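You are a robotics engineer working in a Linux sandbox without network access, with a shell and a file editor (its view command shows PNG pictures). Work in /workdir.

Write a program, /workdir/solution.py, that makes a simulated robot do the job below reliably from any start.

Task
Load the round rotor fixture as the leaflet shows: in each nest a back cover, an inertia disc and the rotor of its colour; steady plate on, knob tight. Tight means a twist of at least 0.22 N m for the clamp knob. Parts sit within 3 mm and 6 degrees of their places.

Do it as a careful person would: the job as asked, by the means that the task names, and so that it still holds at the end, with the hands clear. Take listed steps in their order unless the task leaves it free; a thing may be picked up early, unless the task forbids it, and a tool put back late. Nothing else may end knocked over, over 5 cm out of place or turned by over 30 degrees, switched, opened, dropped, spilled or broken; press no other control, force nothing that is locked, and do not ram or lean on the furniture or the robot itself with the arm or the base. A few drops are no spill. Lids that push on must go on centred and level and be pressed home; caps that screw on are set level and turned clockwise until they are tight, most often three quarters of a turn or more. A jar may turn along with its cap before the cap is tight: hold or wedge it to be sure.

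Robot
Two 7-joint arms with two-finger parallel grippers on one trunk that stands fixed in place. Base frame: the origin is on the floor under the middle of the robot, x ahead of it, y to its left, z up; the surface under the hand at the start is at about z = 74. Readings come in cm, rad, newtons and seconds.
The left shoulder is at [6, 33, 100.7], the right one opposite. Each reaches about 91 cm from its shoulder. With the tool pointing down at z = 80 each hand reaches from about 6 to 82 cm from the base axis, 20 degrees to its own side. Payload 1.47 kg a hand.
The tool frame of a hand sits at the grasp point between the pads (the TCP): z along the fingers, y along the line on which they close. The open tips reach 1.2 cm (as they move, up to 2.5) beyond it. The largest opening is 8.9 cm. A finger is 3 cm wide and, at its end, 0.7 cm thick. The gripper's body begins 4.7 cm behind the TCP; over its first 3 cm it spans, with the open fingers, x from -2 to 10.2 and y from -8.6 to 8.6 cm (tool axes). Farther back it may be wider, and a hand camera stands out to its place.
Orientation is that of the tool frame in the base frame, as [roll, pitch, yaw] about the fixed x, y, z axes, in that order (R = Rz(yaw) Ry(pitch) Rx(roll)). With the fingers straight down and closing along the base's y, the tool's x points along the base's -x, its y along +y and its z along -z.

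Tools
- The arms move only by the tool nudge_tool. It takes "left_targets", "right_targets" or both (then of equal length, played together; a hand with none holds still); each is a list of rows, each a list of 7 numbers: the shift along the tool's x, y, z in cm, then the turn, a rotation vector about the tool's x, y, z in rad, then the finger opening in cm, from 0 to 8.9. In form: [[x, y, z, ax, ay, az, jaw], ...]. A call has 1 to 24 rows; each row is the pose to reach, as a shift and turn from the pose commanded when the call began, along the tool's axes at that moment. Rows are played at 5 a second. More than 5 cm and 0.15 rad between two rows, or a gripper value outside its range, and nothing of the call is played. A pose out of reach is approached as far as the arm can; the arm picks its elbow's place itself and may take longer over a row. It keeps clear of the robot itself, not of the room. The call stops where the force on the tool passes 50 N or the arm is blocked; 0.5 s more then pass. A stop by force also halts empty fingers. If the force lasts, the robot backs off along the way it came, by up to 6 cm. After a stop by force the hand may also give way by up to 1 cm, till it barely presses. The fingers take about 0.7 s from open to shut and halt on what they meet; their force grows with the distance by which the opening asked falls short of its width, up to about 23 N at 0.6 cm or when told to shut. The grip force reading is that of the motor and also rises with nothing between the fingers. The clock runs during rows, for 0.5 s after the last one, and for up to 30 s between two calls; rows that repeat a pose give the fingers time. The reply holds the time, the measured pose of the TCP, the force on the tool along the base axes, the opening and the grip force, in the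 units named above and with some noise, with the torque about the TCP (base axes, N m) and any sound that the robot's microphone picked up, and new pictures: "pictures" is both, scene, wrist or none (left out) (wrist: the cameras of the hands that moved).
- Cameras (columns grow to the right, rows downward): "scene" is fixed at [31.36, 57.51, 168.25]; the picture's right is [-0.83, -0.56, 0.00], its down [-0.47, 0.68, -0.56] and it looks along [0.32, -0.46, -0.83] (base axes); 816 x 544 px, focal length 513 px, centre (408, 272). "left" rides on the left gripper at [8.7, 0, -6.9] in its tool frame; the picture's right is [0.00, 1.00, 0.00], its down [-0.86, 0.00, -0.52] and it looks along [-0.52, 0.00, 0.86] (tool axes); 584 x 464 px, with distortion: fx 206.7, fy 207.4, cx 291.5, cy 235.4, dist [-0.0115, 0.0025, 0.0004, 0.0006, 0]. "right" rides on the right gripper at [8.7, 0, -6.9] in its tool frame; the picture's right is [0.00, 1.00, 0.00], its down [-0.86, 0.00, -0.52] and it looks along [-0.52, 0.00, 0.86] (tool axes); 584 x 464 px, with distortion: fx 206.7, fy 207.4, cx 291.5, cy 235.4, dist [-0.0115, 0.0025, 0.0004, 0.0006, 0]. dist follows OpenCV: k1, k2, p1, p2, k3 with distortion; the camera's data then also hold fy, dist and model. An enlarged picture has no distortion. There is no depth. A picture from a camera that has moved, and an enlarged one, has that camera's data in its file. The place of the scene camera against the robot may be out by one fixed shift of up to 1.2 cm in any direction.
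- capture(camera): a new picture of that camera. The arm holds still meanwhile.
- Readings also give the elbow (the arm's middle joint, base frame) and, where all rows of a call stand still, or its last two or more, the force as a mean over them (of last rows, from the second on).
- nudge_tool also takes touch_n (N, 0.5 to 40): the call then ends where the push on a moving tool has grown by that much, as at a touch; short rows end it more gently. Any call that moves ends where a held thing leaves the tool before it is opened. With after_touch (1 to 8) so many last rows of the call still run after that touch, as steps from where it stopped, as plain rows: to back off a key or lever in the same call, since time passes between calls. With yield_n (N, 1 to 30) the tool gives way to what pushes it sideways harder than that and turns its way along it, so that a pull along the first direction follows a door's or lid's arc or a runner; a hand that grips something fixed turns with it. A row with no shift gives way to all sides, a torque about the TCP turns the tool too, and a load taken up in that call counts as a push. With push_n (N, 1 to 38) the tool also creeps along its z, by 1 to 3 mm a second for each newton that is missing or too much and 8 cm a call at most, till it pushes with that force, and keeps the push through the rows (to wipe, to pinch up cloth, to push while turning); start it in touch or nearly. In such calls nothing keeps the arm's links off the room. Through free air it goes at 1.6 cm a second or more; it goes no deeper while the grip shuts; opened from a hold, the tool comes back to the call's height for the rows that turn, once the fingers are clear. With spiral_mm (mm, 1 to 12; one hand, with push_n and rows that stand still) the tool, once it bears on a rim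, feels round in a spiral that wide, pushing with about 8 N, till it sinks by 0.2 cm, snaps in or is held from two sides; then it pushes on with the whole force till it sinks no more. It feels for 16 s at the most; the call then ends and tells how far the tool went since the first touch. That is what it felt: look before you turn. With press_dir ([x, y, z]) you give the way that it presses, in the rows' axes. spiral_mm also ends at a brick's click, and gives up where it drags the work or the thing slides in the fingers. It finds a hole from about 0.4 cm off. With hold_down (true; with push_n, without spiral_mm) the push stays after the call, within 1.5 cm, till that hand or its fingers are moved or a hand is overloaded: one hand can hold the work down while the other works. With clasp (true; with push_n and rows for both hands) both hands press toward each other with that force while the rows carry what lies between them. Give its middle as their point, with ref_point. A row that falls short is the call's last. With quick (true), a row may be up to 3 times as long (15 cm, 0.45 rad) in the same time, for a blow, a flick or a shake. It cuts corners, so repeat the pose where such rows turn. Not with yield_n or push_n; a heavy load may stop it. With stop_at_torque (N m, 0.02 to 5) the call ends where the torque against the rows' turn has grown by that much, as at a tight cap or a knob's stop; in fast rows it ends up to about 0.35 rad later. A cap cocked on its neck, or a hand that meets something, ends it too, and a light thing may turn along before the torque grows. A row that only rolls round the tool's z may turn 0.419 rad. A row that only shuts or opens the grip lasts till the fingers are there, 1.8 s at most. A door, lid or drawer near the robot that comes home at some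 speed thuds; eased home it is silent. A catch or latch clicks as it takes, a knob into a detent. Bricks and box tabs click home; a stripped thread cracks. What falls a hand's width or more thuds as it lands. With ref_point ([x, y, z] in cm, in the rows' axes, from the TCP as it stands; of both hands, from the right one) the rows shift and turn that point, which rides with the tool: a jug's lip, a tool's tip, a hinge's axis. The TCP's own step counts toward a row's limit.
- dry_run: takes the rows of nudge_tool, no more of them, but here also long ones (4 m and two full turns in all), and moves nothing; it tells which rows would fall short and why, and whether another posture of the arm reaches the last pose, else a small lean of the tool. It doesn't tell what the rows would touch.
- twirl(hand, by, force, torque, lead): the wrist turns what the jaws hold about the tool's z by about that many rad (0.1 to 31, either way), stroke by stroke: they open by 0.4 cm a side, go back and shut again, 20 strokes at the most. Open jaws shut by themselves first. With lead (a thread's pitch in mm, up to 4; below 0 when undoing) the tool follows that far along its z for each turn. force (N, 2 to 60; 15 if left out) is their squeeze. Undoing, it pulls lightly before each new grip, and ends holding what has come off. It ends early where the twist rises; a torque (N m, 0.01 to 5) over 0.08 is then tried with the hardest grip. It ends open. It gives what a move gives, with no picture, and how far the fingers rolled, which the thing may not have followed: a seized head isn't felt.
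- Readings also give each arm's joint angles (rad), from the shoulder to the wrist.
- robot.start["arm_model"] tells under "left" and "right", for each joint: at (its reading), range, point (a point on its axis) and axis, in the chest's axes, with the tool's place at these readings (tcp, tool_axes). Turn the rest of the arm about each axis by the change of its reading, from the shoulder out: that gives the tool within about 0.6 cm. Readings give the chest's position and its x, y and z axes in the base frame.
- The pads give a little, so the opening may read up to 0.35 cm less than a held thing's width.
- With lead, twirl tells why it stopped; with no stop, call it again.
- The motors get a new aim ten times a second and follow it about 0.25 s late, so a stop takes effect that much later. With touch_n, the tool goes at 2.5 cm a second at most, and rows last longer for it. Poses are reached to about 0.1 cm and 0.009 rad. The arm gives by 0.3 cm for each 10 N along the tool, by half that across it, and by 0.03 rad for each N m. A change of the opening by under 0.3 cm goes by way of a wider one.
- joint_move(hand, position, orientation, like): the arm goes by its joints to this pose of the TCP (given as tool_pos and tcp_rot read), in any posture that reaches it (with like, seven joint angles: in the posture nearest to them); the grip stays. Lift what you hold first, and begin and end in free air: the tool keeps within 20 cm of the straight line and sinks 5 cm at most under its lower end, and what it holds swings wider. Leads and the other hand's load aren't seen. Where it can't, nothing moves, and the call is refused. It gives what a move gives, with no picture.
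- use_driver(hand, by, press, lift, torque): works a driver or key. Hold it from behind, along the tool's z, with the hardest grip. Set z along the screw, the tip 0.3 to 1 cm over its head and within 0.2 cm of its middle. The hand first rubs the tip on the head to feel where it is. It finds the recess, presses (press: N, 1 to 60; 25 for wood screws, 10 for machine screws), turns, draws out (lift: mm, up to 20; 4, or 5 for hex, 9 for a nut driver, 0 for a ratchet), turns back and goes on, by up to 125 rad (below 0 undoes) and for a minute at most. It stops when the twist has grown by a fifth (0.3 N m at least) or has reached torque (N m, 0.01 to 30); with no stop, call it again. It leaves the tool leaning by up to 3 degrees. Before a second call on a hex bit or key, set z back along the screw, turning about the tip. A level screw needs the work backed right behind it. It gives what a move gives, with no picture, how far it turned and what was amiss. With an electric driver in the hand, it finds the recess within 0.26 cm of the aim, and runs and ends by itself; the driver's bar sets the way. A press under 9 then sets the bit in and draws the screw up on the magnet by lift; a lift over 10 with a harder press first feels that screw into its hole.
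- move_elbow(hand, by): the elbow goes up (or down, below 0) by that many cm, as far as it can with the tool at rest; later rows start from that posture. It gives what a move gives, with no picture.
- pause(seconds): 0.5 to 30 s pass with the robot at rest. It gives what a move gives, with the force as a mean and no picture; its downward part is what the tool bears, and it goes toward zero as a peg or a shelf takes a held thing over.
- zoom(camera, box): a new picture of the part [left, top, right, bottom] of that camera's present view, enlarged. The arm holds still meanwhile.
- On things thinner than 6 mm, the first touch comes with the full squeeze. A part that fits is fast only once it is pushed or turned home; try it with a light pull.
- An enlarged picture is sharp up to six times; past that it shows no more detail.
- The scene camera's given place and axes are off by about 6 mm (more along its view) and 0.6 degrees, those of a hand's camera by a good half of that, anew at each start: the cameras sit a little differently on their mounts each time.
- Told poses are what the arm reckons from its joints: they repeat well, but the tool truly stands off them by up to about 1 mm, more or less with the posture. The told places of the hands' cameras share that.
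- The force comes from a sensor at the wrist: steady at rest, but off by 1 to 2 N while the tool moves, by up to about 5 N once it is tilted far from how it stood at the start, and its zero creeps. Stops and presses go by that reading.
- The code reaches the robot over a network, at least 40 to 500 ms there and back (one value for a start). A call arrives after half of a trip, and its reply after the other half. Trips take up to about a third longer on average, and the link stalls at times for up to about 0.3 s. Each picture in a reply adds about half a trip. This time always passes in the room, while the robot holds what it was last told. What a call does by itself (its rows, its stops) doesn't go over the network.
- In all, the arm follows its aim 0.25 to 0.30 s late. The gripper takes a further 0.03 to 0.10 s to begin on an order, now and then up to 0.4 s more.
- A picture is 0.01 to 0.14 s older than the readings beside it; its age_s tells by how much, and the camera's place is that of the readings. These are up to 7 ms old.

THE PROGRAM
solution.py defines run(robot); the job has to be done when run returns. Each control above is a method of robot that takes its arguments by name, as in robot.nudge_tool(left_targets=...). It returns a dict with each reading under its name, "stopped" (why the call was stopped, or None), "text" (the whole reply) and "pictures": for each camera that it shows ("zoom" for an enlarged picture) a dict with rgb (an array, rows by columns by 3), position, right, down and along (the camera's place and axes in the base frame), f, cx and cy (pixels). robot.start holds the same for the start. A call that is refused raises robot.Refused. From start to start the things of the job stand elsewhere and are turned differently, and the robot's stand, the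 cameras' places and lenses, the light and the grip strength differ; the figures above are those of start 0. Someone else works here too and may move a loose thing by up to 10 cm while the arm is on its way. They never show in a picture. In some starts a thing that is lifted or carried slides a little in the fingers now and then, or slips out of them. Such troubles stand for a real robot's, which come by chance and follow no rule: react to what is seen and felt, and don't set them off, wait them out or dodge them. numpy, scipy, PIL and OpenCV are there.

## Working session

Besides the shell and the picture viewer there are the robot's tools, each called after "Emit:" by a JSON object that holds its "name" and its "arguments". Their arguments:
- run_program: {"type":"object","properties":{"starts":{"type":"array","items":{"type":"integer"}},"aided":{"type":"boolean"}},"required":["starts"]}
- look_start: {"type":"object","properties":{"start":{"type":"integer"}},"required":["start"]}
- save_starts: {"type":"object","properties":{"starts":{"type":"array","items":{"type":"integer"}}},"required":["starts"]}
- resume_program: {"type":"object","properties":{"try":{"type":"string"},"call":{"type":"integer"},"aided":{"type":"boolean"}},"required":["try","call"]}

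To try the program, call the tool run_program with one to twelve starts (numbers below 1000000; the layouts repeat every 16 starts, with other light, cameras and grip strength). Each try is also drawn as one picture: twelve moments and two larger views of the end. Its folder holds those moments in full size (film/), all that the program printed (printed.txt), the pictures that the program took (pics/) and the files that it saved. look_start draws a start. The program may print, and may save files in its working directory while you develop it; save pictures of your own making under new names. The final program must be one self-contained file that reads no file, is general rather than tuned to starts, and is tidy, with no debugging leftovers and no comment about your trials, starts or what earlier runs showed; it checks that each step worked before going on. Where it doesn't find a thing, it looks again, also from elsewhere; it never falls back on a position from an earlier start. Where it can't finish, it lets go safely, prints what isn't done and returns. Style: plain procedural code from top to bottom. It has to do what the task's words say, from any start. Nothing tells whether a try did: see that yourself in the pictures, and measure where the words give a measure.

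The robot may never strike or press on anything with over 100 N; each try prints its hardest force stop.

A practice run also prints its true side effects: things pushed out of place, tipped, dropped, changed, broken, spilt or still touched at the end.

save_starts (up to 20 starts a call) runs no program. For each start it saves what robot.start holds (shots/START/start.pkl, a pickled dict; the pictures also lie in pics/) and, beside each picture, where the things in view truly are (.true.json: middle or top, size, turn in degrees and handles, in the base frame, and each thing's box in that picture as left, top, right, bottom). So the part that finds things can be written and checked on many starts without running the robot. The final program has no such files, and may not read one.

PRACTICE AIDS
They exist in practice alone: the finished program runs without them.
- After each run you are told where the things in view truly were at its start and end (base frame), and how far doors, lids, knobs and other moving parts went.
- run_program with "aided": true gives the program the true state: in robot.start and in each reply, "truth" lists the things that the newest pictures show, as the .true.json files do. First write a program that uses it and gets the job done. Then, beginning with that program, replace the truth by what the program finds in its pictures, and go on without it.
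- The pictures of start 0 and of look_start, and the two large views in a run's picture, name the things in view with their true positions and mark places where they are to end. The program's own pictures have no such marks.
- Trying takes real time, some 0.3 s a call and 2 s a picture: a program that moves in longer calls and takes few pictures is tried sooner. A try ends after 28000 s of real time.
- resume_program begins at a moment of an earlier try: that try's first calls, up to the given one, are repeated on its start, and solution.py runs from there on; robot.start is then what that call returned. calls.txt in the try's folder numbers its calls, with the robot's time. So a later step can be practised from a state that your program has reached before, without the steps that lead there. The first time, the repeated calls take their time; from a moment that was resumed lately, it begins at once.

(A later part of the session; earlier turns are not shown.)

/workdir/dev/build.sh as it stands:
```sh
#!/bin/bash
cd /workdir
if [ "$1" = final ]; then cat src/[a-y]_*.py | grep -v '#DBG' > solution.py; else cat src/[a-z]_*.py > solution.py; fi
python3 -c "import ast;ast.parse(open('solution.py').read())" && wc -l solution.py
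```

```bash
cd /workdir; cat src/g_task.py
```

```text
# Planning a grip

REGRIP = 20


def home_frame(fixture, kind, nest):
    if kind in ('plate', 'knob'):
        return fixture @ rigid(z=POST_SHOULDER + (HEIGHT['plate'] if kind == 'knob' else 0))
    height = {'cover': 0, 'disc': 1.3}.get(kind, 0.4)
    return fixture @ rigid(yaw=nest * 2 * PI / 3) @ rigid(NEST_RADIUS, 0, height)


def alike(kind, frame):
    """The frames in which a part looks as it does in this one."""
    period = SYMMETRY.get(kind, (PI / 12,))[0]
    return [frame @ rigid(yaw=k * period) for k in range(round(2 * PI / period))]


def top_grips(kind):
    """Grips from a part's top, straight or leaning, deep or shallow: (drawback, its frame in the tool's)."""
    grips = []
    for tilt, shallow in product((0, 0.18, 0.36), (0, 0.35)):
        inset = min(INSET[kind] + 2 * np.sin(tilt), 0.9)
        tips = rigid(*upright(0, 0, GRIP_HEIGHT[kind] + shallow, TURN[kind], tilt))
        grips.append((8 * tilt + 12 * shallow, inverse(tips @ rigid(inset, 0, -tip_depth(WIDTH[kind])))))
    return grips


def side_grips(kind):
    """Grips from the side or from below for a part that has fallen over, stopping short of its far side and end."""
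    if kind == 'plate':
        return []
    grips = []
    tilts = np.r_[0.6, 0.78, 0.96, np.linspace(1.2, PI - 1.2, 5), PI - np.array([0.96, 0.78, 0.6, 0.36, 0.18, 0])]
    for tilt, way, (side, end) in product(tilts, (1, -1), ((0.3, 0.2), (0.8, 0.2), (1.15, 0.2), (0.3, 1.1))):
        tool = rigid(*upright(0, 0, 0, 0, way * tilt))
        tips = apply(tool, [[x, 0, tip_depth(WIDTH[kind])] for x in (-1.6, 1.6)])
        x = way * (RADIUS[kind] - side - (way * tips[:, 0]).max())
        if kind in COLOURS:
            z = GRIP_HEIGHT[kind] + end - tips[:, 2].min()
        else:
            z = end - tips[:, 2].min() if tilt <= PI / 2 else HEIGHT[kind] - end - tips[:, 2].max()
        grips.append((3 * (side + end) + abs(tilt - 0.9), inverse(rigid(yaw=TURN[kind]) @ rigid(x, 0, z) @ tool)))
    return grips


def best_pose(hand, kind, frames, grip, heights, rise):
    """Of the hand's poses that hold a part in one of some frames, the easiest: (cost, pose, frame)."""
    body = np.concatenate(gripper_solids(WIDTH[kind] + 1.2))
    best = (np.inf, None, None)
    for frame in frames:
        pose = hand_pose(hand, frame @ inverse(grip))
        spare = min(spare_reach(hand, pose), spare_reach(hand, raised(pose, rise)))
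        if spare > 0:
            tight, roomy = (clearance(h, arm_points(hand, pose, body)) for h in heights)
            cost = 0.3 * (pose[5] - bearing(hand, pose)) ** 2 + 4 * abs(pose[3] - PI)
            cost += 2 * (roomy < 0) + max(0, 3 - spare) / 2
            cost += 5 * sum(np.linalg.norm((pose - bad) * [1, 1, 1, 5, 5, 5]) < 2 for bad in room['bad poses'])
            if tight > -0.15 and cost < best[0]:
                best = (cost, pose, frame)
    return best


def margins(without=None):
    heights = height_map(without)
    return widened(heights, 0.25), widened(heights, 1.25)


def approach(kind):
    """How far above its place a part is lined up."""
    return {'cover': 1.8, 'disc': 1.8, 'plate': STUD_TOP - POST_SHOULDER + 1.3, 'knob': 3.2}.get(kind, 6.8)


def ways_to_lay(kind, grip, margin):
    """How a part can be laid on the table from a grip, as near to upright as that allows:
    the number of further regrips that it will need, and its frames."""
    body = np.concatenate(gripper_solids(WIDTH[kind] + 1.2))
    for regrips, rest in enumerate(rests(kind)):
        frames = [frame for frame in (rest, rest @ rigid(yaw=PI))
                  if -(frame @ inverse(grip))[2, 2] > np.cos(STEEPEST)
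                  and apply(frame @ inverse(grip), body)[:, 2].min() > margin]
        if frames:
            return regrips, frames
    return np.inf, []


def ways_to_take(thing, nest, heights):
    """Each way to take a part up: (cost, hand, its pose, grip, whether the part can go straight home)."""
    kind = thing['kind']
    ways = []
    for grips in (top_grips, side_grips):
        for hand, (drawback, grip) in product(hands, grips(kind)):
            cost, pose, _ = best_pose(hand, kind, alike(kind, thing['frame']), grip, heights, 6)
            if pose is None:
                continue
            homes = alike(kind, home_frame(hands[hand]['fixture'], kind, nest))
            onward = best_pose(hand, kind, homes, grip, heights, approach(kind) + 0.5)[0]
            direct = onward < np.inf and (kind in COLOURS or -grip[2, 2] > (0.999 if kind == 'knob' else 0.9))
            cost += drawback - 0.05 * pose[1] * SIDE[hand]
            cost += onward if direct else REGRIP * (1 + ways_to_lay(kind, grip, 0.15)[0])
            if cost < np.inf:
                ways.append((cost, hand, pose, grip, direct))
        if ways:
            break
    return ways


def resting_place(hand, nest):
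    """A free spot for the held part, if possible one from which it gets on well toward a given nest.

    A rotor that is held from its top can only go back to where it stood.
    """
    load = hands[hand]['load']
    kind = load['kind']
    regrips, layings = ways_to_lay(kind, load['frame'], -0.1)
    heights = margins()
    taken = widened(np.where(room['top'], height_map(), 200).astype(np.float32), 3)
    outline = np.concatenate(solids_of(kind))
    spots = sorted(product(range(34, 70, 4), range(-48, 49, 4)),
                   key=lambda spot: apart(spot, hands[hand]['aim']) + apart(spot, room['fixture'][:, 3]) / 2)
    free = []
    for spot in spots:
        frames = [rigid(*spot, room['table'], yaw=k * PI / 6) @ laying for k in range(12) for laying in layings]
        frames = [frame for frame in frames if clearance(taken, apply(frame, outline)) > -0.3]
        cost, _, frame = best_pose(hand, kind, frames, load['frame'], heights, approach(kind) + 1.5)
        if cost < 1.5:
            free.append(frame)
            if nest is None or any(way[0] < REGRIP * (regrips + 0.5)
                                   for way in ways_to_take({'kind': kind, 'frame': frame}, nest, heights)):
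                return frame
    return free[0] if free else load['origin']


# Handling a part

def nearest_alike(kind, frame, model):
    """A part's frame, turned about its axis to be like another as far as its shape allows."""
    period = SYMMETRY.get(kind, (1e-6,))[0]
    turn = heading(inverse(frame) @ model)
    return frame @ rigid(yaw=turn - wrap(turn, period))


def holds(hand):
    load = hands[hand]['load']
    return abs(hands[hand]['gap'] - WIDTH[load['kind']]) < 0.45


def finger_depth(kind, frame, pose):
    """How far the fingertips are below a part's highest point."""
    tips = apply(rigid(*pose), [[x, 0, tip_depth(WIDTH[kind])] for x in (-1, 1)])
    return points_at(kind, frame)[:, 2].max() - tips[:, 2].min()


def let_go(robot, hand):
    """Open the fingers a little and draw the hand up, clear of the part."""
    state = hands[hand]
    load, state['load'] = state['load'], None
    set_jaws(robot, hand, WIDTH[load['kind']] + 1.2)
    lift(robot, hand, finger_depth(load['kind'], rigid(*state['aim']) @ load['frame'], state['aim']) + 2.5)


def pick(robot, hand, thing, pose, grip):
    """Take a part up. False if it is not where it was seen or does not come along."""
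    kind = thing['kind']
    state = hands[hand]
    above = finger_depth(kind, thing['frame'], pose) + 2.5
    set_jaws(robot, hand, WIDTH[kind] + 1.6)
    if not travel(robot, hand, raised(pose, headroom(hand, pose, above + 1))):
        room['bad poses'].append(pose)
        return False
    match = examine(robot, hand, kind, thing['frame'], thing)
    forget(thing)
    if not match:
        return False
    frame = nearest_alike(kind, match['frame'], rigid(*pose) @ grip)
    planned, pose = pose, hand_pose(hand, frame @ inverse(grip))
    if np.linalg.norm((pose - planned) * [1, 1, 1, 5, 5, 1]) > 0.8:
        remember(kind, frame, match['quality'])
        return False
    if move(robot, hand, [raised(pose, above - 1.5)]) and move(robot, hand, [pose], 0.5, touch_n=6):
        tool = rigid(*measured(hand))
        held = inverse(tool) @ frame
        held[1, 3] = 0
        state['load'] = {'kind': kind, 'frame': held, 'origin': tool @ held}
        set_jaws(robot, hand, 0)
        say('gripped', kind, hand, 'gap', state['gap'], 'err', (measured(hand) - pose)[:3], readings[hand + '_ft_force'])  #DBG
        if holds(hand):
            if lift(robot, hand, 4.5 if kind in COLOURS else 3, 1) and holds(hand):
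                return True
            let_go(robot, hand)
            return False
        let_go(robot, hand)
    else:
        lift(robot, hand, above)
    room['bad poses'].append(pose)
    return False


def check_load(view, hand):
    """See how the part sits in the fingers now, where it may have slid or swung. False if it is not seen."""
    load = hands[hand]['load']
    kind = load['kind']
    pads = rigid(z=tip_depth(WIDTH[kind]) - 0.5)
    slides = np.arange(0, grip_depth(load), 0.35)
    best, score = None, 0
    for swing in (0, 0.1, -0.1, 0.22, -0.22, 0.4, -0.4):
        for slide in slides:
            frame = pads @ rigid(pitch=swing) @ inverse(pads) @ load['frame'] @ rigid(z=-slide)
            match = fit(view, kind, view['tool'] @ frame, HELD, 0.3)
            if match['quality'] - 0.3 * abs(swing) > score:
                best, score = match, match['quality'] - 0.3 * abs(swing)
        if score > 0.7:
            break
    show(view, 'held ' + kind, [best], view['tool'] @ load['frame'])  #DBG
    if score < 0.5:
        return False
    load['frame'] = inverse(view['tool']) @ nearest_alike(kind, best['frame'], view['tool'] @ load['frame'])
    return True


def load_points(hand):
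    state = hands[hand]
    return points_at(state['load']['kind'], rigid(*state['aim']) @ state['load']['frame'])


def set_down(robot, hand, nest=None):
    """Put the held part down on a free spot, or straight down if no way leads there, and let it go."""
    state = hands[hand]
    load = state['load']
    kind = load['kind']
    pose = hand_pose(hand, resting_place(hand, nest) @ inverse(load['frame']))
    if not travel(robot, hand, raised(pose, approach(kind) + 1.5)):
        pose = np.r_[state['aim'][:2], pose[2], state['aim'][3:]]
    if holds(hand) and lower(robot, hand, pose, 1.2):
        remember(kind, rigid(*measured(hand)) @ load['frame'])
    say('set down', kind, pose, holds(hand))  #DBG
    let_go(robot, hand)


def seen_home(view, hand, kind, nest):
    """Where the held part is to go, judged by what it goes on as the same view shows it."""
    state = hands[hand]
    fixture = state['fixture']
    carried = solids_at(kind, view['tool'] @ state['load']['frame'])
    home = home_frame(fixture, kind, nest)
    base = next((t for t in things if t['home'] and t['kind'] == ('cover' if kind == 'disc' else 'disc')
                 and apart(t['frame'][:, 3], home[:, 3]) < 1), None)
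    if base:
        match = fit(unobstructed(view, points_at(base['kind'], base['frame']), base, carried),
                    base['kind'], base['frame'], FLAT, 0.25)
        show(view, 'base ' + kind, [match], base['frame'])  #DBG
        home[:2, 3] = (match if match['quality'] > 0.25 else base)['frame'][:2, 3]
        return home
    match = fit(unobstructed(view, apply(fixture, drum(10, 0, 0.4)), None, carried), 'fixture', fixture,
                (0.05, 0.05, 0.02, 1e-3, 1e-3, 0.003), 0.2)
    show(view, 'base ' + kind, [match], fixture)  #DBG
    return home_frame(match['frame'], kind, nest) if match['quality'] > 0.2 else home


def line_up(robot, hand, nest):
    """Bring the held part over its place. Gives the hand's pose with the part home, or None."""
    state = hands[hand]
    load = state['load']
    kind = load['kind']
    heights = margins()
    home = home_frame(state['fixture'], kind, nest)
    _, pose, home = best_pose(hand, kind, alike(kind, home), load['frame'], heights, approach(kind))
    if pose is None or not travel(robot, hand, raised(pose, approach(kind))):
        return None
    for _ in range(3):
        around = drum(4.2, 0, 0) + home[:3, 3]
        view = look(robot, hand, np.r_[load_points(hand), around], 0.6)
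        if not (holds(hand) and check_load(view, hand)):
            return None
        goal = seen_home(view, hand, kind, nest)
        goal = min(alike(kind, goal), key=lambda f: abs(heading(inverse(f) @ home)))
        before = pose
        _, pose, _ = best_pose(hand, kind, [goal], load['frame'], heights, approach(kind) - 0.5)
        say('line up', kind, None if pose is None else pose - before)  #DBG
        if pose is None or not move(robot, hand, [raised(pose, approach(kind))], 1):
            return None
        if np.linalg.norm((pose - before)[:3]) < 0.4 and np.linalg.norm((pose - before)[3:]) < 0.04:
            return pose
    return None


def press(robot, hand, force, spiral=None):
    state = hands[hand]
    options = {'spiral_mm': spiral} if spiral else {}
    down = (rigid(*state['aim'])[:3, :3].T @ -UP).tolist()
    note(robot.nudge_tool(**{hand + '_targets': [[0, 0, 0, 0, 0, 0, state['jaw']]] * 3},
                          push_n=force, press_dir=down, **options))
    state['aim'] = measured(hand)
    say('press', (readings['stopped'] or 'no stop')[:70], readings[hand + '_ft_force'])  #DBG


def lower(robot, hand, pose, short):
    """Lower the held part to a pose, feeling for the hole if it stops more than `short` above it."""
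    kind = hands[hand]['load']['kind']
    for attempt in range(3):
        if attempt:
            press(robot, hand, 8, 3)
            pose = np.r_[hands[hand]['aim'][:2], pose[2:]]
        else:
            move(robot, hand, [raised(pose, approach(kind) - 0.8)], 0.5, touch_n=6)
        if holds(hand) and measured(hand)[2] > pose[2] + (short if attempt else 0):
            move(robot, hand, [raised(pose, -1)], 0.15, touch_n=6)
        say('lower', kind, attempt, (measured(hand) - pose)[:3], readings[hand + '_ft_force'], hands[hand]['gap'])  #DBG
        if not holds(hand):
            return False
        if measured(hand)[2] < pose[2] + short:
            return True
    return False


def screw_on(robot, hand, pose):
    """Turn the knob, which stands on the stud, till it is tight at a pose, and let it go. False if it fell off."""
    state = hands[hand]
    for _ in range(12):
        stopped = note(robot.twirl(hand=hand, by=10, force=15, torque=0.32, lead=1.25)) or ''
        state['aim'], state['jaw'] = measured(hand), state['gap']
        say('twirl', stopped, readings['text'].split('chest axes')[1].split('\n')[1:], state['aim'])  #DBG
        tight = 'torque' in stopped and state['aim'][2] < pose[2] + 0.4
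        if tight or 'nothing' in stopped:
            let_go(robot, hand)
            return tight
        move(robot, hand, [upright(*pose[:2], *state['aim'][[2, 5]])], 0.3)
    let_go(robot, hand)
    raise RuntimeError('the knob does not go tight')


def inspect(robot, hand, kind, home):
    """Look at a part that was let go in its place. True if it sits as it should; it is then listed."""
    points = points_at(kind, home)
    view = unobstructed(look(robot, hand, points, 1), points)
    guesses = [home] + guesses_near(view, kind, home, 0.4)
    match = max((fit(view, kind, guess, FLAT, 0.3) for guess in guesses), key=lambda m: m['quality'])
    show(view, 'placed ' + kind, [match], home)  #DBG
    seated = match['quality'] > 0.42 and apart(match['frame'][:, 3], home[:, 3]) < 0.22
    if seated:
        remember(kind, match['frame'], home=True)
    return seated


def put_home(robot, hand, nest):
    """Fit the held part into its place. True once it is seen to sit there."""
    state = hands[hand]
    kind = state['load']['kind']
    for _ in range(3):
        pose = line_up(robot, hand, nest)
        if pose is None:
            break
        home = rigid(*pose) @ state['load']['frame']
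        if lower(robot, hand, pose, 1.1 if kind == 'knob' else 0.22):
            if kind != 'knob':
                let_go(robot, hand)
                return inspect(robot, hand, kind, home)
            tight = screw_on(robot, hand, pose)
            if tight and not inspect(robot, hand, kind, home):
                raise RuntimeError('the knob is tight but is not seen in its place')
            return tight
        lift(robot, hand, pose[2] + approach(kind) - state['aim'][2], 1)
    if holds(hand):
        set_down(robot, hand)
    else:
        let_go(robot, hand)
    return False


def urgency(thing):
    """Parts that lie on the fixture or on others go first, doubtful sightings last."""
    middle = middle_of(thing['kind'], thing['frame'])
    return 100 * (apart(middle, room['fixture'][:, 3]) < 12) + 3 * middle[2] + 10 * min(thing['quality'], 0.75)


def load_part(robot, kind, nest):
    hand = 'left' if kind in ('cover', 'disc') else 'right'
    dead_ends = 0
    for _ in range(20):
        if missing(kind):
            search(robot, kind, hand)
        ways = [(cost - urgency(thing), *way, thing) for thing in loose_things(kind)
                for cost, *way in ways_to_take(thing, nest, margins(thing))]
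        if not ways:
            dead_ends += 1
            if dead_ends > 2:
                raise RuntimeError('no hand can take a part up' if loose_things(kind) else 'a part was not found')
            forget(*loose_things(kind))
            continue
        _, hand, pose, grip, direct, thing = min(ways, key=lambda way: way[0])
        checkpoint()  #DBG
        say('=== plan', kind, nest, hand, pose, 'direct', direct, 'cost %.1f' % (_ + urgency(thing)), 'theta %.2f' % np.arccos(-grip[2, 2]))  #DBG
        if pick(robot, hand, thing, pose, grip):
            if not direct:
                set_down(robot, hand, nest)
            elif put_home(robot, hand, nest):
                return
    raise RuntimeError('a part would not go in')


# The job

def get_ready(robot):
    note(robot.start)
    room.update({'table': 74.0, 'backdrop': 0, 'bad poses': []})
    for hand, state in hands.items():
        lens = robot.start['pictures'][hand]
        camera = rigid(*lens['position'])
        camera[:3, :3] = Rotation.from_matrix(np.c_[lens['right'], lens['down'], lens['along']]).as_matrix()
        state.update(aim=measured(hand), jaw=8.9, load=None, lens=lens, mount=inverse(rigid(*measured(hand))) @ camera)
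    for hand in hands:
        move(robot, hand, [lookout(hand, 0)])
    find_fixture(robot)
    for hand, state in hands.items():
        if 'overview' not in state:
            state['overview'] = overview(robot, hand, work_area(hand))
    map_table([state['overview'] for state in hands.values()])
    for hand in ('right', 'left'):
        calibrate(robot, hand)
    room['fixture'] = hands['left']['fixture']
    room['table'] = np.mean([state['fixture'][2, 3] for state in hands.values()]) - PLATTER_HEIGHT
    map_table([state['overview'] for state in hands.values()])
    for hand, state in hands.items():
        take_stock(state['overview'], work_area(hand))


def stand_clear(robot):
    for hand in sorted(hands, key=lambda h: hands[h]['aim'][2]):
        if hands[hand]['load']:
            set_down(robot, hand)
        park(robot, hand)


def run(robot):
    steps = [(kind, nest, f'{kind} in the {colour} nest')
             for kind in ('cover', 'disc') for nest, colour in enumerate(COLOURS)]
    steps += [(colour, nest, f'{colour} rotor') for nest, colour in enumerate(COLOURS)]
    steps += [('plate', 0, 'steady plate'), ('knob', 0, 'clamp knob')]
    try:
        get_ready(robot)
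        while steps:
            load_part(robot, *steps[0][:2])
            steps.pop(0)
    except (RuntimeError, robot.Refused) as trouble:
        print(f'Stopped: {trouble}. Not done: ' + ', '.join(step[2] for step in steps) + '.')
    try:
        stand_clear(robot)
    except (RuntimeError, robot.Refused) as trouble:
        print(f'The hands are not clear: {trouble}.')
    if not steps:
        print('The fixture is loaded and the knob is tight.')
```

```bash
cd /workdir; cat src/z_debug.py dev/drops.py dev/events.py dev/resume.py dev/ed.py dev/lv.py
```

```text
import pickle, time, traceback
np.set_printoptions(precision=3, suppress=True, linewidth=200)
VIEWS = []
JOINTS = []
TRUTH = [None]
TRACE = open('trace.txt', 'w')
def say(*a):
    print('%.0f' % readings.get('time', 0), *a, file=TRACE, flush=True)
def log_view(hand, pictures, tool):
    import copy
    pictures = [dict(p, rgb=cv2.imencode('.jpg', p['rgb'], [cv2.IMWRITE_JPEG_QUALITY, 97, cv2.IMWRITE_JPEG_SAMPLING_FACTOR, cv2.IMWRITE_JPEG_SAMPLING_FACTOR_444])[1]) for p in pictures]
    entry = dict(hand=hand, pics=pictures, tool=tool, mount=hands[hand]['mount'], gap=hands[hand]['gap'], load=copy.deepcopy(hands[hand]['load']),
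                 things=copy.deepcopy(things), time=readings['time'], fixture=room.get('fixture'), table=room['table'], shows=[], n=len(VIEWS), truth=TRUTH[0])
    VIEWS.append(entry)
    return entry
def show(view, tag, matches, guess):
    for m in matches:
        view['log']['shows'].append((tag, m and m['kind'], m and m['frame'], guess, m and m['quality']))
        if m is None:
            say('  #%d' % view['log']['n'], tag, 'NOT FOUND'); continue
        f = nearest_alike(m['kind'], m['frame'], guess); d = inverse(guess) @ f
        err = ''
        if view['log']['truth'] and m['kind'] in HEIGHT:
            mid = apply(f, HEIGHT[m['kind']] / 2 * UP)
            word = {'cover': 'cover', 'disc': 'disc', 'knob': 'knob', 'plate': 'plate'}.get(m['kind'], m['kind'])
            c = [np.array(t['centre']) for t in view['log']['truth'] if word in t['name'] and 'centre' in t]
            if c: err = 'ERR %s' % (mid - min(c, key=lambda p: np.linalg.norm(p - mid))).round(2)
        say('  #%d' % view['log']['n'], tag, 'q %.2f' % m['quality'], 'at', f[:3, 3].round(2), 'off', d[:3, 3].round(2), Rotation.from_matrix(d[:3, :3]).as_rotvec(), err)
plain_run = run
CALLS = [0]
STATES = {}
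def checkpoint():
    import copy
    STATES[CALLS[0]] = copy.deepcopy(dict(hands={h: {k: v for k, v in s.items() if k not in ('overview', 'lens')} for h, s in hands.items()}, things=things))
    say('checkpoint', CALLS[0])
class Spy:
    def __init__(self, robot): self.r = robot
    def __getattr__(self, name):
        f = getattr(self.r, name)
        if name in ('start', 'Refused'): return f
        def g(**k):
            CALLS[0] += 1
            reply = f(**k)
            if name == 'zoom': TRUTH[0] = reply.get('truth')
            return reply
        return g
def run(robot):
    try:
        plain_run(Spy(robot))
    except Exception:
        traceback.print_exc(); traceback.print_exc(file=TRACE)
    pickle.dump(dict(views=VIEWS, room=room, things=things, states=STATES, joints=JOINTS, lens={h: s.get('lens') for h, s in hands.items()}), open('log.pkl', 'wb'))
    TRACE.close()
    T = open('trace.txt').read().split('\n')
    print(len(VIEWS), 'views;', sum('=== plan' in l for l in T), 'plans;', sum('press' in l for l in T), 'presses;', sum('STOP' in l for l in T), 'stops;', sum('NOT FOUND' in l for l in T), 'not found')

# dev only: open the fingers on the way, to practise the recovery
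import random
RNG = random.Random()
DROPS = {}
plain_go, plain_ready = go, get_ready
def get_ready(robot):
    seed = int(abs(robot.start['left_tool_pos'][0] * 1000 + robot.start['right_tool_pos'][2] * 77))
    RNG.seed(seed + DROP_SEED)
    for kind, chance, low, high in DROP_PLAN:
        if RNG.random() < chance:
            DROPS[RNG.choice(COLOURS) if kind == 'rotor' else kind] = [RNG.randrange(3) if kind in ('cover', 'disc') else 0, RNG.uniform(low, high)]
    say('drops planned', DROPS)
    plain_ready(robot)
def go(robot, hand, goal):
    state = hands[hand]
    kind = state['load'] and state['load']['kind']
    if kind not in DROPS or apart(goal, room['fixture'][:, 3]) > 10:
        return plain_go(robot, hand, goal)
    DROPS[kind][0] -= 1
    if DROPS[kind][0] >= 0:
        return plain_go(robot, hand, goal)
    share = DROPS.pop(kind)[1]
    corners = [state['aim']] + route(hand, goal)
    poses = np.concatenate([between(a, b, 2.5, 0.14) for a, b in zip(corners, corners[1:])])
    k = min(int(share * len(poses)), len(poses) - 1)
    if k > 10: move(robot, hand, poses[:k - 10], 2.6, 0.145)
    batch = list(poses[max(k - 10, 0):k + 3])
    batch += [batch[-1]] * 2
    shifts = [inverse(rigid(*state['aim'])) @ rigid(*pose) for pose in batch]
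    rows = [np.r_[s[:3, 3], Rotation.from_matrix(s[:3, :3]).as_rotvec(), 0 if j < min(k, 10) - 1 else WIDTH[kind] + 0.7].tolist() for j, s in enumerate(shifts)]
    note(robot.nudge_tool(**{hand + '_targets': rows}))
    say('NOTE dropped', kind, 'share %.2f' % share, 'at', (rigid(*poses[k]) @ state['load']['frame'])[:3, 3].round(1), 'fixture', room['fixture'][:3, 3].round(1))
    state['aim'] = measured(hand)
    set_jaws(robot, hand, 0)
    return False
import sys,glob,re
for f in sorted(sum([glob.glob(f'/workdir/runs/{r}*/trace.txt') for r in sys.argv[1:]],[]),key=lambda f:(f.split('/')[3][:3],int(f.split('start')[1].split('/')[0]))):
    T=open(f).read().split('\n'); print('==',f.split('/')[3],'carries',sum('gripped' in l for l in T),'end',T[-2].split()[0])
    last=None
    for l in T:
        if 'gripped' in l: last=l.split()
        t=l.split()[0] if l else ''
        m=re.search(r'held (\w+) q ([\d.]+) at \[(.*?)\] off \[(.*?)\] \[(.*?)\]',l)
        if m:
            off=list(map(float,m[4].split())); rot=list(map(float,m[5].split()))
            if (max(map(abs,off))>.22 or max(map(abs,rot[:2]))>.03 or float(m[2])<.6): print('   slide',l[:170])
        elif 'STOP' in l: print('   ',last and last[2],last and int(t)-int(last[0]),'s after grip:',l.replace('; the commanded pose is now the measured one','')[:230])
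        elif any(k in l for k in ('NOT FOUND','NO ROUTE','astray','Error','press','NOTE')): print('   ',l[:170])

def restore(robot, run, call):
    import copy
    L = pickle.load(open('/workdir/runs/%s/log.pkl' % run, 'rb'))
    note(robot.start)
    room.update(L['room'])
    S = L['states'][call]
    for h in hands:
        hands[h].update(S['hands'][h]); hands[h]['lens'] = L['lens'][h]
    things[:] = S['things']
    CALLS[0] = call
def sub(p,a,b):
    p='/workdir/src/'+p; s=open(p).read(); assert s.count(a)==1,(p,a,s.count(a))
    open(p,'w').write(s.replace(a,b))
def span(p,a,b,new):
    p='/workdir/src/'+p; s=open(p).read(); i=s.index(a); j=s.index(b,i) if b else len(s)
    open(p,'w').write(s[:i]+new+s[j:])
"""load all sources; helpers for logs"""
import pickle, glob, time, sys
for _f in sorted(glob.glob('/workdir/src/[a-y]_*.py')): exec(open(_f).read())
np.set_printoptions(precision=3,suppress=True,linewidth=170)
def say(*a): print(*a)
def show(*a): pass
def checkpoint(): pass
readings['chest position']=np.array([0,0,100.7])
def load(run):
    f=glob.glob(f'/workdir/runs/{run}*/log.pkl')
    assert len(f)==1,f
    return pickle.load(open(f[0],'rb'))
def view_of(L,n,mount=None):
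    v=L['views'][n]
    pics=[dict(p,rgb=cv2.imdecode(p['rgb'],1)) for p in v['pics']]
    view=make_view(pics,v['tool'],v['mount'] if mount is None else mount)
    things[:]=v['things']; room.update(L['room'])
    view['v']=v
    return hiding(view,[apply(v['tool'],s) for s in gripper_solids(v['gap'])[:-1]])
def picture(view,dim=True):
    im=(255*(view['image']/255).clip(0,1)**.7).astype(np.uint8).copy()
    if dim:
        c,_=cv2.findContours(view['hidden'],cv2.RETR_LIST,cv2.CHAIN_APPROX_NONE); cv2.drawContours(im,c,-1,(255,0,255),1)
    return im
def draw(view,kind,frame,im,col=(0,255,0)):
    for u in project(view,expected_edges(view,kind,frame)[0]):
        if abs(u).max()<1e4: cv2.circle(im,tuple(np.round(u).astype(int).tolist()),1,col,-1)
    return im
def sheet(ims,cols,size=None,out='/tmp/a.png'):
    size=size or ims[0].shape[1::-1]
    ims=[cv2.resize(i,size,interpolation=cv2.INTER_AREA) for i in ims]; ims+=[ims[0]*0]*(-len(ims)%cols)
    cv2.imwrite(out,np.vstack([np.hstack(ims[i:i+cols]) for i in range(0,len(ims),cols)])[...,::-1])
if __name__=='__main__':
    L=load(sys.argv[1]); ims=[]
    for n in map(int,sys.argv[2:]):
        view=view_of(L,n); im=picture(view)
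        for tag,kind,frame,guess,q in view['v']['shows']:
            if frame is None: draw(view,tag.split()[1],guess,im,(255,0,0))
            else: draw(view,kind,frame,im)
        cv2.putText(im,'#%d '%n+' '.join('%s %.2f'%(s[0],s[4] or 0) for s in view['v']['shows']),(4,16),0,.5,(255,255,0),1)
        ims.append(im)
    sheet(ims,min(len(ims),3 if len(ims)>4 else 2),None if len(ims)==1 else (584,462) if len(ims)<=4 else (500,396))
```

```bash
cd /workdir; cp -r src dev/src_025; dev/build.sh; grep -n "open(" solution.py
```

```text
1518 solution.py
1469:TRACE = open('trace.txt', 'w')
1515:    pickle.dump(dict(views=VIEWS, room=room, things=things, states=STATES, joints=JOINTS, lens={h: s.get('lens') for h, s in hands.items()}), open('log.pkl', 'wb'))
1517:    T = open('trace.txt').read().split('\n')
```

Emit:
{"name": "run_program", "arguments": {"starts": [32,33,34,35,36,37,38,39,40,41], "aided": true}}

```text
start 32: the program ran to its end; ended at 690 s after 261 calls; force stops 0; side effects: none; picture: runs/026_start32/film.png
truly, at the start (base frame, cm): small back cover middle [66.7, 22.5, 74.9], turned -89.0 degrees; small inertia disc middle [73.4, -2.6, 74.7], turned -49.0 degrees; red banded short rotor middle [64.9, -34.3, 80.8], turned -92.0 degrees; small back cover middle [55.7, 33.0, 74.9], turned -116.0 degrees; small inertia disc middle [59.3, 18.4, 74.7], turned -73.0 degrees; yellow banded short rotor middle [65.3, -22.3, 80.8], turned -92.0 degrees; small back cover middle [60.7, 43.3, 74.9], turned -56.0 degrees; small inertia disc middle [33.9, 33.2, 74.7], turned 99.0 degrees; blue banded short rotor middle [65.1, -28.3, 80.8], turned -92.0 degrees; steady plate middle [50.9, -20.9, 75.1], turned 14.0 degrees; clamp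 knob middle [77.3, -27.2, 75.2], turned -112.0 degrees
truly, at the end (base frame, cm): small back cover middle [55.2, -5.3, 77.5], turned 150.0 degrees; small inertia disc middle [55.3, -5.3, 78.6], turned -25.0 degrees; red banded short rotor middle [55.2, 6.2, 83.2], turned 25.0 degrees; small back cover middle [55.2, 6.2, 77.5], turned 30.0 degrees; small inertia disc middle [65.2, 0.4, 78.6], turned -87.0 degrees; yellow banded short rotor middle [65.2, 0.4, 83.2], turned -110.0 degrees; small back cover middle [65.2, 0.4, 77.5], turned -90.0 degrees; small inertia disc middle [55.2, 6.2, 78.6], turned -160.0 degrees; blue banded short rotor middle [55.2, -5.3, 83.2], turned -60.0 degrees; steady plate middle [57.7, 1.9, 87.9], turned 30.0 degrees; clamp knob middle [58.5, 0.5, 90.2], turned -108.0 degrees
The fixture is loaded and the knob is tight.
43 views; 11 plans; 0 presses; 0 stops; 0 not found

start 33: the program ran to its end; ended at 1187 s after 458 calls; force stops 0; side effects: none; picture: runs/026_start33/film.png
truly, at the start (base frame, cm): small back cover middle [57.2, 14.2, 74.9], turned -102.0 degrees; small inertia disc middle [39.6, 3.9, 74.7], turned 141.0 degrees; red banded short rotor middle [65.7, -41.0, 80.8], turned -104.0 degrees; small back cover middle [42.4, 14.3, 74.9], turned -84.0 degrees; small inertia disc middle [67.9, 21.2, 74.7], turned -87.0 degrees; yellow banded short rotor middle [68.6, -29.4, 80.8], turned -104.0 degrees; small back cover middle [38.9, 39.5, 74.9], turned -162.0 degrees; small inertia disc middle [63.3, 38.2, 74.7], turned 128.0 degrees; blue banded short rotor middle [67.1, -35.2, 80.8], turned -104.0 degrees; steady plate middle [44.3, -38.5, 75.1], turned -119.0 degrees; clamp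 knob middle [43.4, -17.6, 75.2], turned -68.0 degrees
truly, at the end (base frame, cm): small back cover middle [55.2, -10.3, 77.5], turned 150.0 degrees; small inertia disc middle [55.2, -10.2, 78.6], turned 95.0 degrees; red banded short rotor middle [55.2, 1.3, 83.2], turned -79.0 degrees; small back cover middle [55.2, 1.3, 77.5], turned -60.0 degrees; small inertia disc middle [55.2, 1.3, 78.6], turned 12.0 degrees; yellow banded short rotor middle [65.0, -4.5, 83.2], turned 176.0 degrees; small back cover middle [65.1, -4.4, 77.5], turned 90.0 degrees; small inertia disc middle [65.1, -4.5, 78.6], turned 98.0 degrees; blue banded short rotor middle [55.2, -10.2, 83.2], turned -72.0 degrees; steady plate middle [60.2, -4.4, 87.9], turned -90.0 degrees; clamp knob middle [58.5, -4.5, 90.2], turned -109.0 degrees
The fixture is loaded and the knob is tight.
72 views; 18 plans; 5 presses; 3 stops; 0 not found

start 34: the program ran to its end; ended at 776 s after 299 calls; force stops 0; side effects: none; picture: runs/026_start34/film.png
truly, at the start (base frame, cm): small back cover middle [57.2, 14.9, 74.9], turned -78.0 degrees; small inertia disc middle [77.1, 7.1, 74.7], turned 101.0 degrees; red banded short rotor middle [69.8, -36.0, 80.8], turned -99.0 degrees; small back cover middle [62.2, 27.1, 74.9], turned 72.0 degrees; small inertia disc middle [68.5, 13.5, 74.7], turned -82.0 degrees; yellow banded short rotor middle [71.6, -24.2, 80.8], turned -99.0 degrees; small back cover middle [60.9, 41.7, 74.9], turned -160.0 degrees; small inertia disc middle [71.9, 31.2, 74.7], turned 147.0 degrees; blue banded short rotor middle [70.7, -30.1, 80.8], turned -99.0 degrees; steady plate middle [50.9, -26.7, 75.1], turned -168.0 degrees; clamp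 knob middle [42.0, -39.5, 75.2], turned 14.0 degrees
truly, at the end (base frame, cm): small back cover middle [70.2, -4.5, 77.5], turned -90.0 degrees; small inertia disc middle [60.3, -10.3, 78.6], turned 98.0 degrees; red banded short rotor middle [60.3, 1.1, 83.2], turned -71.0 degrees; small back cover middle [60.3, -10.2, 77.5], turned -30.0 degrees; small inertia disc middle [60.3, 1.1, 78.6], turned 19.0 degrees; yellow banded short rotor middle [70.2, -4.5, 83.2], turned -114.0 degrees; small back cover middle [60.2, 1.2, 77.5], turned -60.0 degrees; small inertia disc middle [70.2, -4.5, 78.6], turned -149.0 degrees; blue banded short rotor middle [60.3, -10.3, 83.2], turned -69.0 degrees; steady plate middle [65.1, -4.5, 87.9], turned -90.0 degrees; clamp knob middle [63.5, -4.5, 90.2], turned 31.0 degrees
The fixture is loaded and the knob is tight.
47 views; 12 plans; 0 presses; 1 stops; 0 not found

start 35: the program ran to its end; ended at 797 s after 297 calls; force stops 0; side effects: none; picture: runs/026_start35/film.png
truly, at the start (base frame, cm): small back cover middle [52.7, 20.4, 74.9], turned -72.0 degrees; small inertia disc middle [42.1, 5.7, 74.7], turned -45.0 degrees; red banded short rotor middle [70.1, -34.1, 80.8], turned -82.0 degrees; small back cover middle [43.2, 18.9, 74.9], turned -112.0 degrees; small inertia disc middle [63.5, 20.9, 74.7], turned -109.0 degrees; yellow banded short rotor middle [68.5, -22.2, 80.8], turned -82.0 degrees; small back cover middle [49.3, 32.2, 74.9], turned -88.0 degrees; small inertia disc middle [63.5, 39.3, 74.7], turned 121.0 degrees; blue banded short rotor middle [69.3, -28.1, 80.8], turned -82.0 degrees; steady plate middle [36.9, -12.8, 75.1], turned 145.0 degrees; clamp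 knob middle [48.5, -36.0, 75.2], turned 3.0 degrees
truly, at the end (base frame, cm): small back cover middle [55.2, -5.2, 77.5], turned -120.0 degrees; small inertia disc middle [55.3, -5.2, 78.6], turned -116.0 degrees; red banded short rotor middle [55.3, 6.3, 83.2], turned 24.0 degrees; small back cover middle [55.3, 6.2, 77.5], turned 30.0 degrees; small inertia disc middle [55.3, 6.3, 78.6], turned -4.0 degrees; yellow banded short rotor middle [65.2, 0.5, 83.2], turned -100.0 degrees; small back cover middle [65.2, 0.5, 77.5], turned -90.0 degrees; small inertia disc middle [65.2, 0.5, 78.6], turned 85.0 degrees; blue banded short rotor middle [55.2, -5.2, 83.2], turned -54.0 degrees; steady plate middle [57.7, -0.9, 87.9], turned 150.0 degrees; clamp knob middle [58.5, 0.5, 90.2], turned 30.0 degrees
The fixture is loaded and the knob is tight.
48 views; 13 plans; 0 presses; 2 stops; 0 not found

start 36: the program ran to its end; ended at 630 s after 261 calls; force stops 0; side effects: none; picture: runs/026_start36/film.png
truly, at the start (base frame, cm): small back cover middle [52.2, 18.3, 74.9], turned -62.0 degrees; small inertia disc middle [64.2, 17.7, 74.7], turned -61.0 degrees; red banded short rotor middle [70.2, -34.1, 80.8], turned -88.0 degrees; small back cover middle [68.3, 27.1, 74.9], turned -148.0 degrees; small inertia disc middle [71.9, 18.1, 74.7], turned -59.0 degrees; yellow banded short rotor middle [69.7, -22.1, 80.8], turned -88.0 degrees; small back cover middle [51.7, 43.1, 74.9], turned 128.0 degrees; small inertia disc middle [54.4, 32.9, 74.7], turned -17.0 degrees; blue banded short rotor middle [70.0, -28.1, 80.8], turned -88.0 degrees; steady plate middle [34.4, -25.7, 75.1], turned 127.0 degrees; clamp knob middle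 [54.2, -42.6, 75.2], turned 173.0 degrees
truly, at the end (base frame, cm): small back cover middle [55.2, -5.2, 77.5], turned -120.0 degrees; small inertia disc middle [55.3, -5.3, 78.6], turned -131.0 degrees; red banded short rotor middle [55.2, 6.2, 83.2], turned -55.0 degrees; small back cover middle [55.2, 6.2, 77.5], turned -60.0 degrees; small inertia disc middle [55.2, 6.2, 78.6], turned 42.0 degrees; yellow banded short rotor middle [65.2, 0.4, 83.2], turned -102.0 degrees; small back cover middle [65.2, 0.5, 77.5], turned 90.0 degrees; small inertia disc middle [65.2, 0.5, 78.6], turned 12.0 degrees; blue banded short rotor middle [55.3, -5.3, 83.2], turned -68.0 degrees; steady plate middle [57.7, -0.9, 87.9], turned 150.0 degrees; clamp knob middle [58.5, 0.5, 90.2], turned -149.0 degrees
The fixture is loaded and the knob is tight.
43 views; 11 plans; 0 presses; 0 stops; 0 not found

start 37: the program ran to its end; ended at 1640 s after 551 calls; force stops 0; side effects: pf rotor red on the floor; picture: runs/026_start37/film.png
truly, at the start (base frame, cm): small back cover middle [51.6, 20.1, 74.9], turned -84.0 degrees; small inertia disc middle [66.9, 19.2, 74.7], turned -170.0 degrees; red banded short rotor middle [68.9, -28.4, 80.8], turned -74.0 degrees; small back cover middle [52.1, 32.0, 74.9], turned -68.0 degrees; small inertia disc middle [72.9, 27.7, 74.7], turned -121.0 degrees; yellow banded short rotor middle [65.7, -16.8, 80.8], turned -74.0 degrees; small back cover middle [54.1, 45.3, 74.9], turned -9.0 degrees; small inertia disc middle [37.0, 35.4, 74.7], turned 134.0 degrees; blue banded short rotor middle [67.3, -22.6, 80.8], turned -74.0 degrees; steady plate middle [47.5, -28.9, 75.1], turned 29.0 degrees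; clamp knob middle [55.6, -48.2, 75.2], turned 38.0 degrees
truly, at the end (base frame, cm): small back cover middle [55.3, -5.2, 77.5], turned 150.0 degrees; small inertia disc middle [55.3, -5.1, 78.6], turned 117.0 degrees; red banded short rotor middle [10.8, -22.9, 1.4], turned -147.0 degrees; small back cover middle [55.2, 6.2, 77.5], turned 30.0 degrees; small inertia disc middle [65.2, 0.5, 78.6], turned -140.0 degrees; yellow banded short rotor middle [65.2, 0.5, 83.2], turned -18.0 degrees; small back cover middle [65.2, 0.5, 77.5], turned 0.0 degrees; small inertia disc middle [55.2, 6.1, 78.6], turned -135.0 degrees; blue banded short rotor middle [67.3, -22.6, 80.8], turned -74.0 degrees; steady plate middle [47.5, -28.9, 75.1], turned 29.0 degrees; clamp knob middle [55.6, -48.2, 75.2], turned 38.0 degrees
Stopped: a part was not found. Not done: red rotor, blue rotor, steady plate, clamp knob.
68 views; 8 plans; 0 presses; 1 stops; 0 not found

start 38: the program ran to its end; ended at 771 s after 280 calls; force stops 0; side effects: none; picture: runs/026_start38/film.png
truly, at the start (base frame, cm): small back cover middle [54.0, 13.2, 74.9], turned -92.0 degrees; small inertia disc middle [67.6, 14.6, 74.7], turned -59.0 degrees; red banded short rotor middle [73.7, -38.7, 80.8], turned -103.0 degrees; small back cover middle [54.8, 23.9, 74.9], turned 113.0 degrees; small inertia disc middle [66.5, 27.3, 74.7], turned -97.0 degrees; yellow banded short rotor middle [76.4, -27.0, 80.8], turned -103.0 degrees; small back cover middle [72.4, 38.4, 74.9], turned -176.0 degrees; small inertia disc middle [49.4, 39.2, 74.7], turned 154.0 degrees; blue banded short rotor middle [75.0, -32.8, 80.8], turned -103.0 degrees; steady plate middle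 [55.2, -24.8, 75.1], turned 106.0 degrees; clamp knob middle [56.1, -49.8, 75.2], turned -138.0 degrees
truly, at the end (base frame, cm): small back cover middle [70.2, -4.4, 77.5], turned -180.0 degrees; small inertia disc middle [60.2, -10.3, 78.6], turned -130.0 degrees; red banded short rotor middle [60.3, 1.2, 83.2], turned -72.0 degrees; small back cover middle [60.2, -10.3, 77.5], turned -30.0 degrees; small inertia disc middle [60.3, 1.2, 78.6], turned -6.0 degrees; yellow banded short rotor middle [70.1, -4.4, 83.2], turned -118.0 degrees; small back cover middle [60.2, 1.2, 77.5], turned -60.0 degrees; small inertia disc middle [70.2, -4.4, 78.6], turned 165.0 degrees; blue banded short rotor middle [60.2, -10.3, 83.2], turned -76.0 degrees; steady plate middle [62.7, -5.9, 87.9], turned 150.0 degrees; clamp knob middle [63.5, -4.5, 90.2], turned -111.0 degrees
The fixture is loaded and the knob is tight.
45 views; 12 plans; 0 presses; 0 stops; 0 not found

start 39: the program ran to its end; ended at 693 s after 283 calls; force stops 0; side effects: none; picture: runs/026_start39/film.png
truly, at the start (base frame, cm): small back cover middle [54.4, 9.2, 74.9], turned 22.0 degrees; small inertia disc middle [74.3, 12.3, 74.7], turned -162.0 degrees; red banded short rotor middle [67.2, -38.1, 80.8], turned -70.0 degrees; small back cover middle [63.9, 8.9, 74.9], turned -65.0 degrees; small inertia disc middle [66.1, 20.6, 74.7], turned -70.0 degrees; yellow banded short rotor middle [63.1, -26.8, 80.8], turned -70.0 degrees; small back cover middle [63.7, 30.6, 74.9], turned 16.0 degrees; small inertia disc middle [42.1, 28.3, 74.7], turned -139.0 degrees; blue banded short rotor middle [65.2, -32.4, 80.8], turned -70.0 degrees; steady plate middle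 [40.5, -31.5, 75.1], turned 54.0 degrees; clamp knob middle [69.8, -49.1, 75.2], turned 30.0 degrees; short rotor holder middle [65.2, -32.4, 75.4], turned -70.0 degrees
truly, at the end (base frame, cm): small back cover middle [70.1, -9.5, 77.5], turned 0.0 degrees; small inertia disc middle [60.3, -15.2, 78.6], turned -140.0 degrees; red banded short rotor middle [60.3, -3.8, 83.2], turned -42.0 degrees; small back cover middle [60.3, -15.2, 77.5], turned 60.0 degrees; small inertia disc middle [60.3, -3.9, 78.6], turned 30.0 degrees; yellow banded short rotor middle [70.2, -9.5, 83.2], turned -28.0 degrees; small back cover middle [60.2, -3.8, 77.5], turned 120.0 degrees; small inertia disc middle [70.2, -9.5, 78.6], turned -166.0 degrees; blue banded short rotor middle [60.3, -15.2, 83.2], turned -62.0 degrees; steady plate middle [62.7, -10.9, 87.9], turned 150.0 degrees; clamp knob middle [63.5, -9.5, 90.2], turned 29.0 degrees
The fixture is loaded and the knob is tight.
44 views; 12 plans; 0 presses; 0 stops; 0 not found

start 40: the program ran to its end; ended at 728 s after 296 calls; force stops 0; side effects: none; picture: runs/026_start40/film.png
truly, at the start (base frame, cm): small back cover middle [51.7, 13.6, 74.9], turned -92.0 degrees; small inertia disc middle [45.7, -10.8, 74.7], turned 175.0 degrees; red banded short rotor middle [76.0, -35.3, 80.8], turned -70.0 degrees; small back cover middle [66.2, 13.9, 74.9], turned -130.0 degrees; small inertia disc middle [74.4, 25.3, 74.7], turned -119.0 degrees; yellow banded short rotor middle [71.9, -24.0, 80.8], turned -70.0 degrees; small back cover middle [59.4, 32.2, 74.9], turned -100.0 degrees; small inertia disc middle [77.2, 34.1, 74.7], turned 170.0 degrees; blue banded short rotor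 middle [74.0, -29.6, 80.8], turned -70.0 degrees; steady plate middle [44.9, -25.9, 75.1], turned 68.0 degrees; clamp knob middle [59.8, -20.6, 75.2], turned -92.0 degrees
truly, at the end (base frame, cm): small back cover middle [70.1, -4.5, 77.5], turned 180.0 degrees; small inertia disc middle [70.1, -4.5, 78.6], turned 170.0 degrees; red banded short rotor middle [60.1, 1.2, 83.2], turned -43.0 degrees; small back cover middle [60.2, -10.1, 77.5], turned 150.0 degrees; small inertia disc middle [60.1, 1.2, 78.6], turned -23.0 degrees; yellow banded short rotor middle [70.0, -4.5, 83.2], turned -23.0 degrees; small back cover middle [60.2, 1.2, 77.5], turned 30.0 degrees; small inertia disc middle [60.2, -10.1, 78.6], turned 37.0 degrees; blue banded short rotor middle [60.2, -10.2, 83.2], turned -42.0 degrees; steady plate middle [62.7, -5.9, 87.9], turned 150.0 degrees; clamp knob middle [63.5, -4.5, 90.2], turned -16.0 degrees
The fixture is loaded and the knob is tight.
47 views; 12 plans; 1 presses; 0 stops; 0 not found

start 41: the program ran to its end; ended at 698 s after 267 calls; force stops 0; side effects: none; picture: runs/026_start41/film.png
truly, at the start (base frame, cm): small back cover middle [67.6, 15.5, 74.9], turned -60.0 degrees; small inertia disc middle [69.1, 25.9, 74.7], turned -122.0 degrees; red banded short rotor middle [64.5, -33.4, 80.8], turned -80.0 degrees; small back cover middle [46.4, 22.0, 74.9], turned -81.0 degrees; small inertia disc middle [56.9, 12.2, 74.7], turned 106.0 degrees; yellow banded short rotor middle [62.3, -21.6, 80.8], turned -80.0 degrees; small back cover middle [59.2, 35.4, 74.9], turned 175.0 degrees; small inertia disc middle [34.3, 22.7, 74.7], turned -148.0 degrees; blue banded short rotor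 middle [63.4, -27.5, 80.8], turned -80.0 degrees; steady plate middle [42.4, -27.1, 75.1], turned 165.0 degrees; clamp knob middle [60.3, -42.4, 75.2], turned 20.0 degrees
truly, at the end (base frame, cm): small back cover middle [55.2, -10.3, 77.5], turned -120.0 degrees; small inertia disc middle [65.2, -4.5, 78.6], turned -88.0 degrees; red banded short rotor middle [55.2, 1.3, 83.2], turned 9.0 degrees; small back cover middle [55.2, 1.2, 77.5], turned 30.0 degrees; small inertia disc middle [55.2, 1.3, 78.6], turned -171.0 degrees; yellow banded short rotor middle [65.2, -4.5, 83.2], turned -20.0 degrees; small back cover middle [65.2, -4.4, 77.5], turned -180.0 degrees; small inertia disc middle [55.3, -10.3, 78.6], turned 145.0 degrees; blue banded short rotor middle [55.2, -10.3, 83.2], turned -53.0 degrees; steady plate middle [60.2, -4.4, 87.9], turned -90.0 degrees; clamp knob middle [58.5, -4.5, 90.2], turned 24.0 degrees
The fixture is loaded and the knob is tight.
44 views; 11 plans; 0 presses; 0 stops; 0 not found
```

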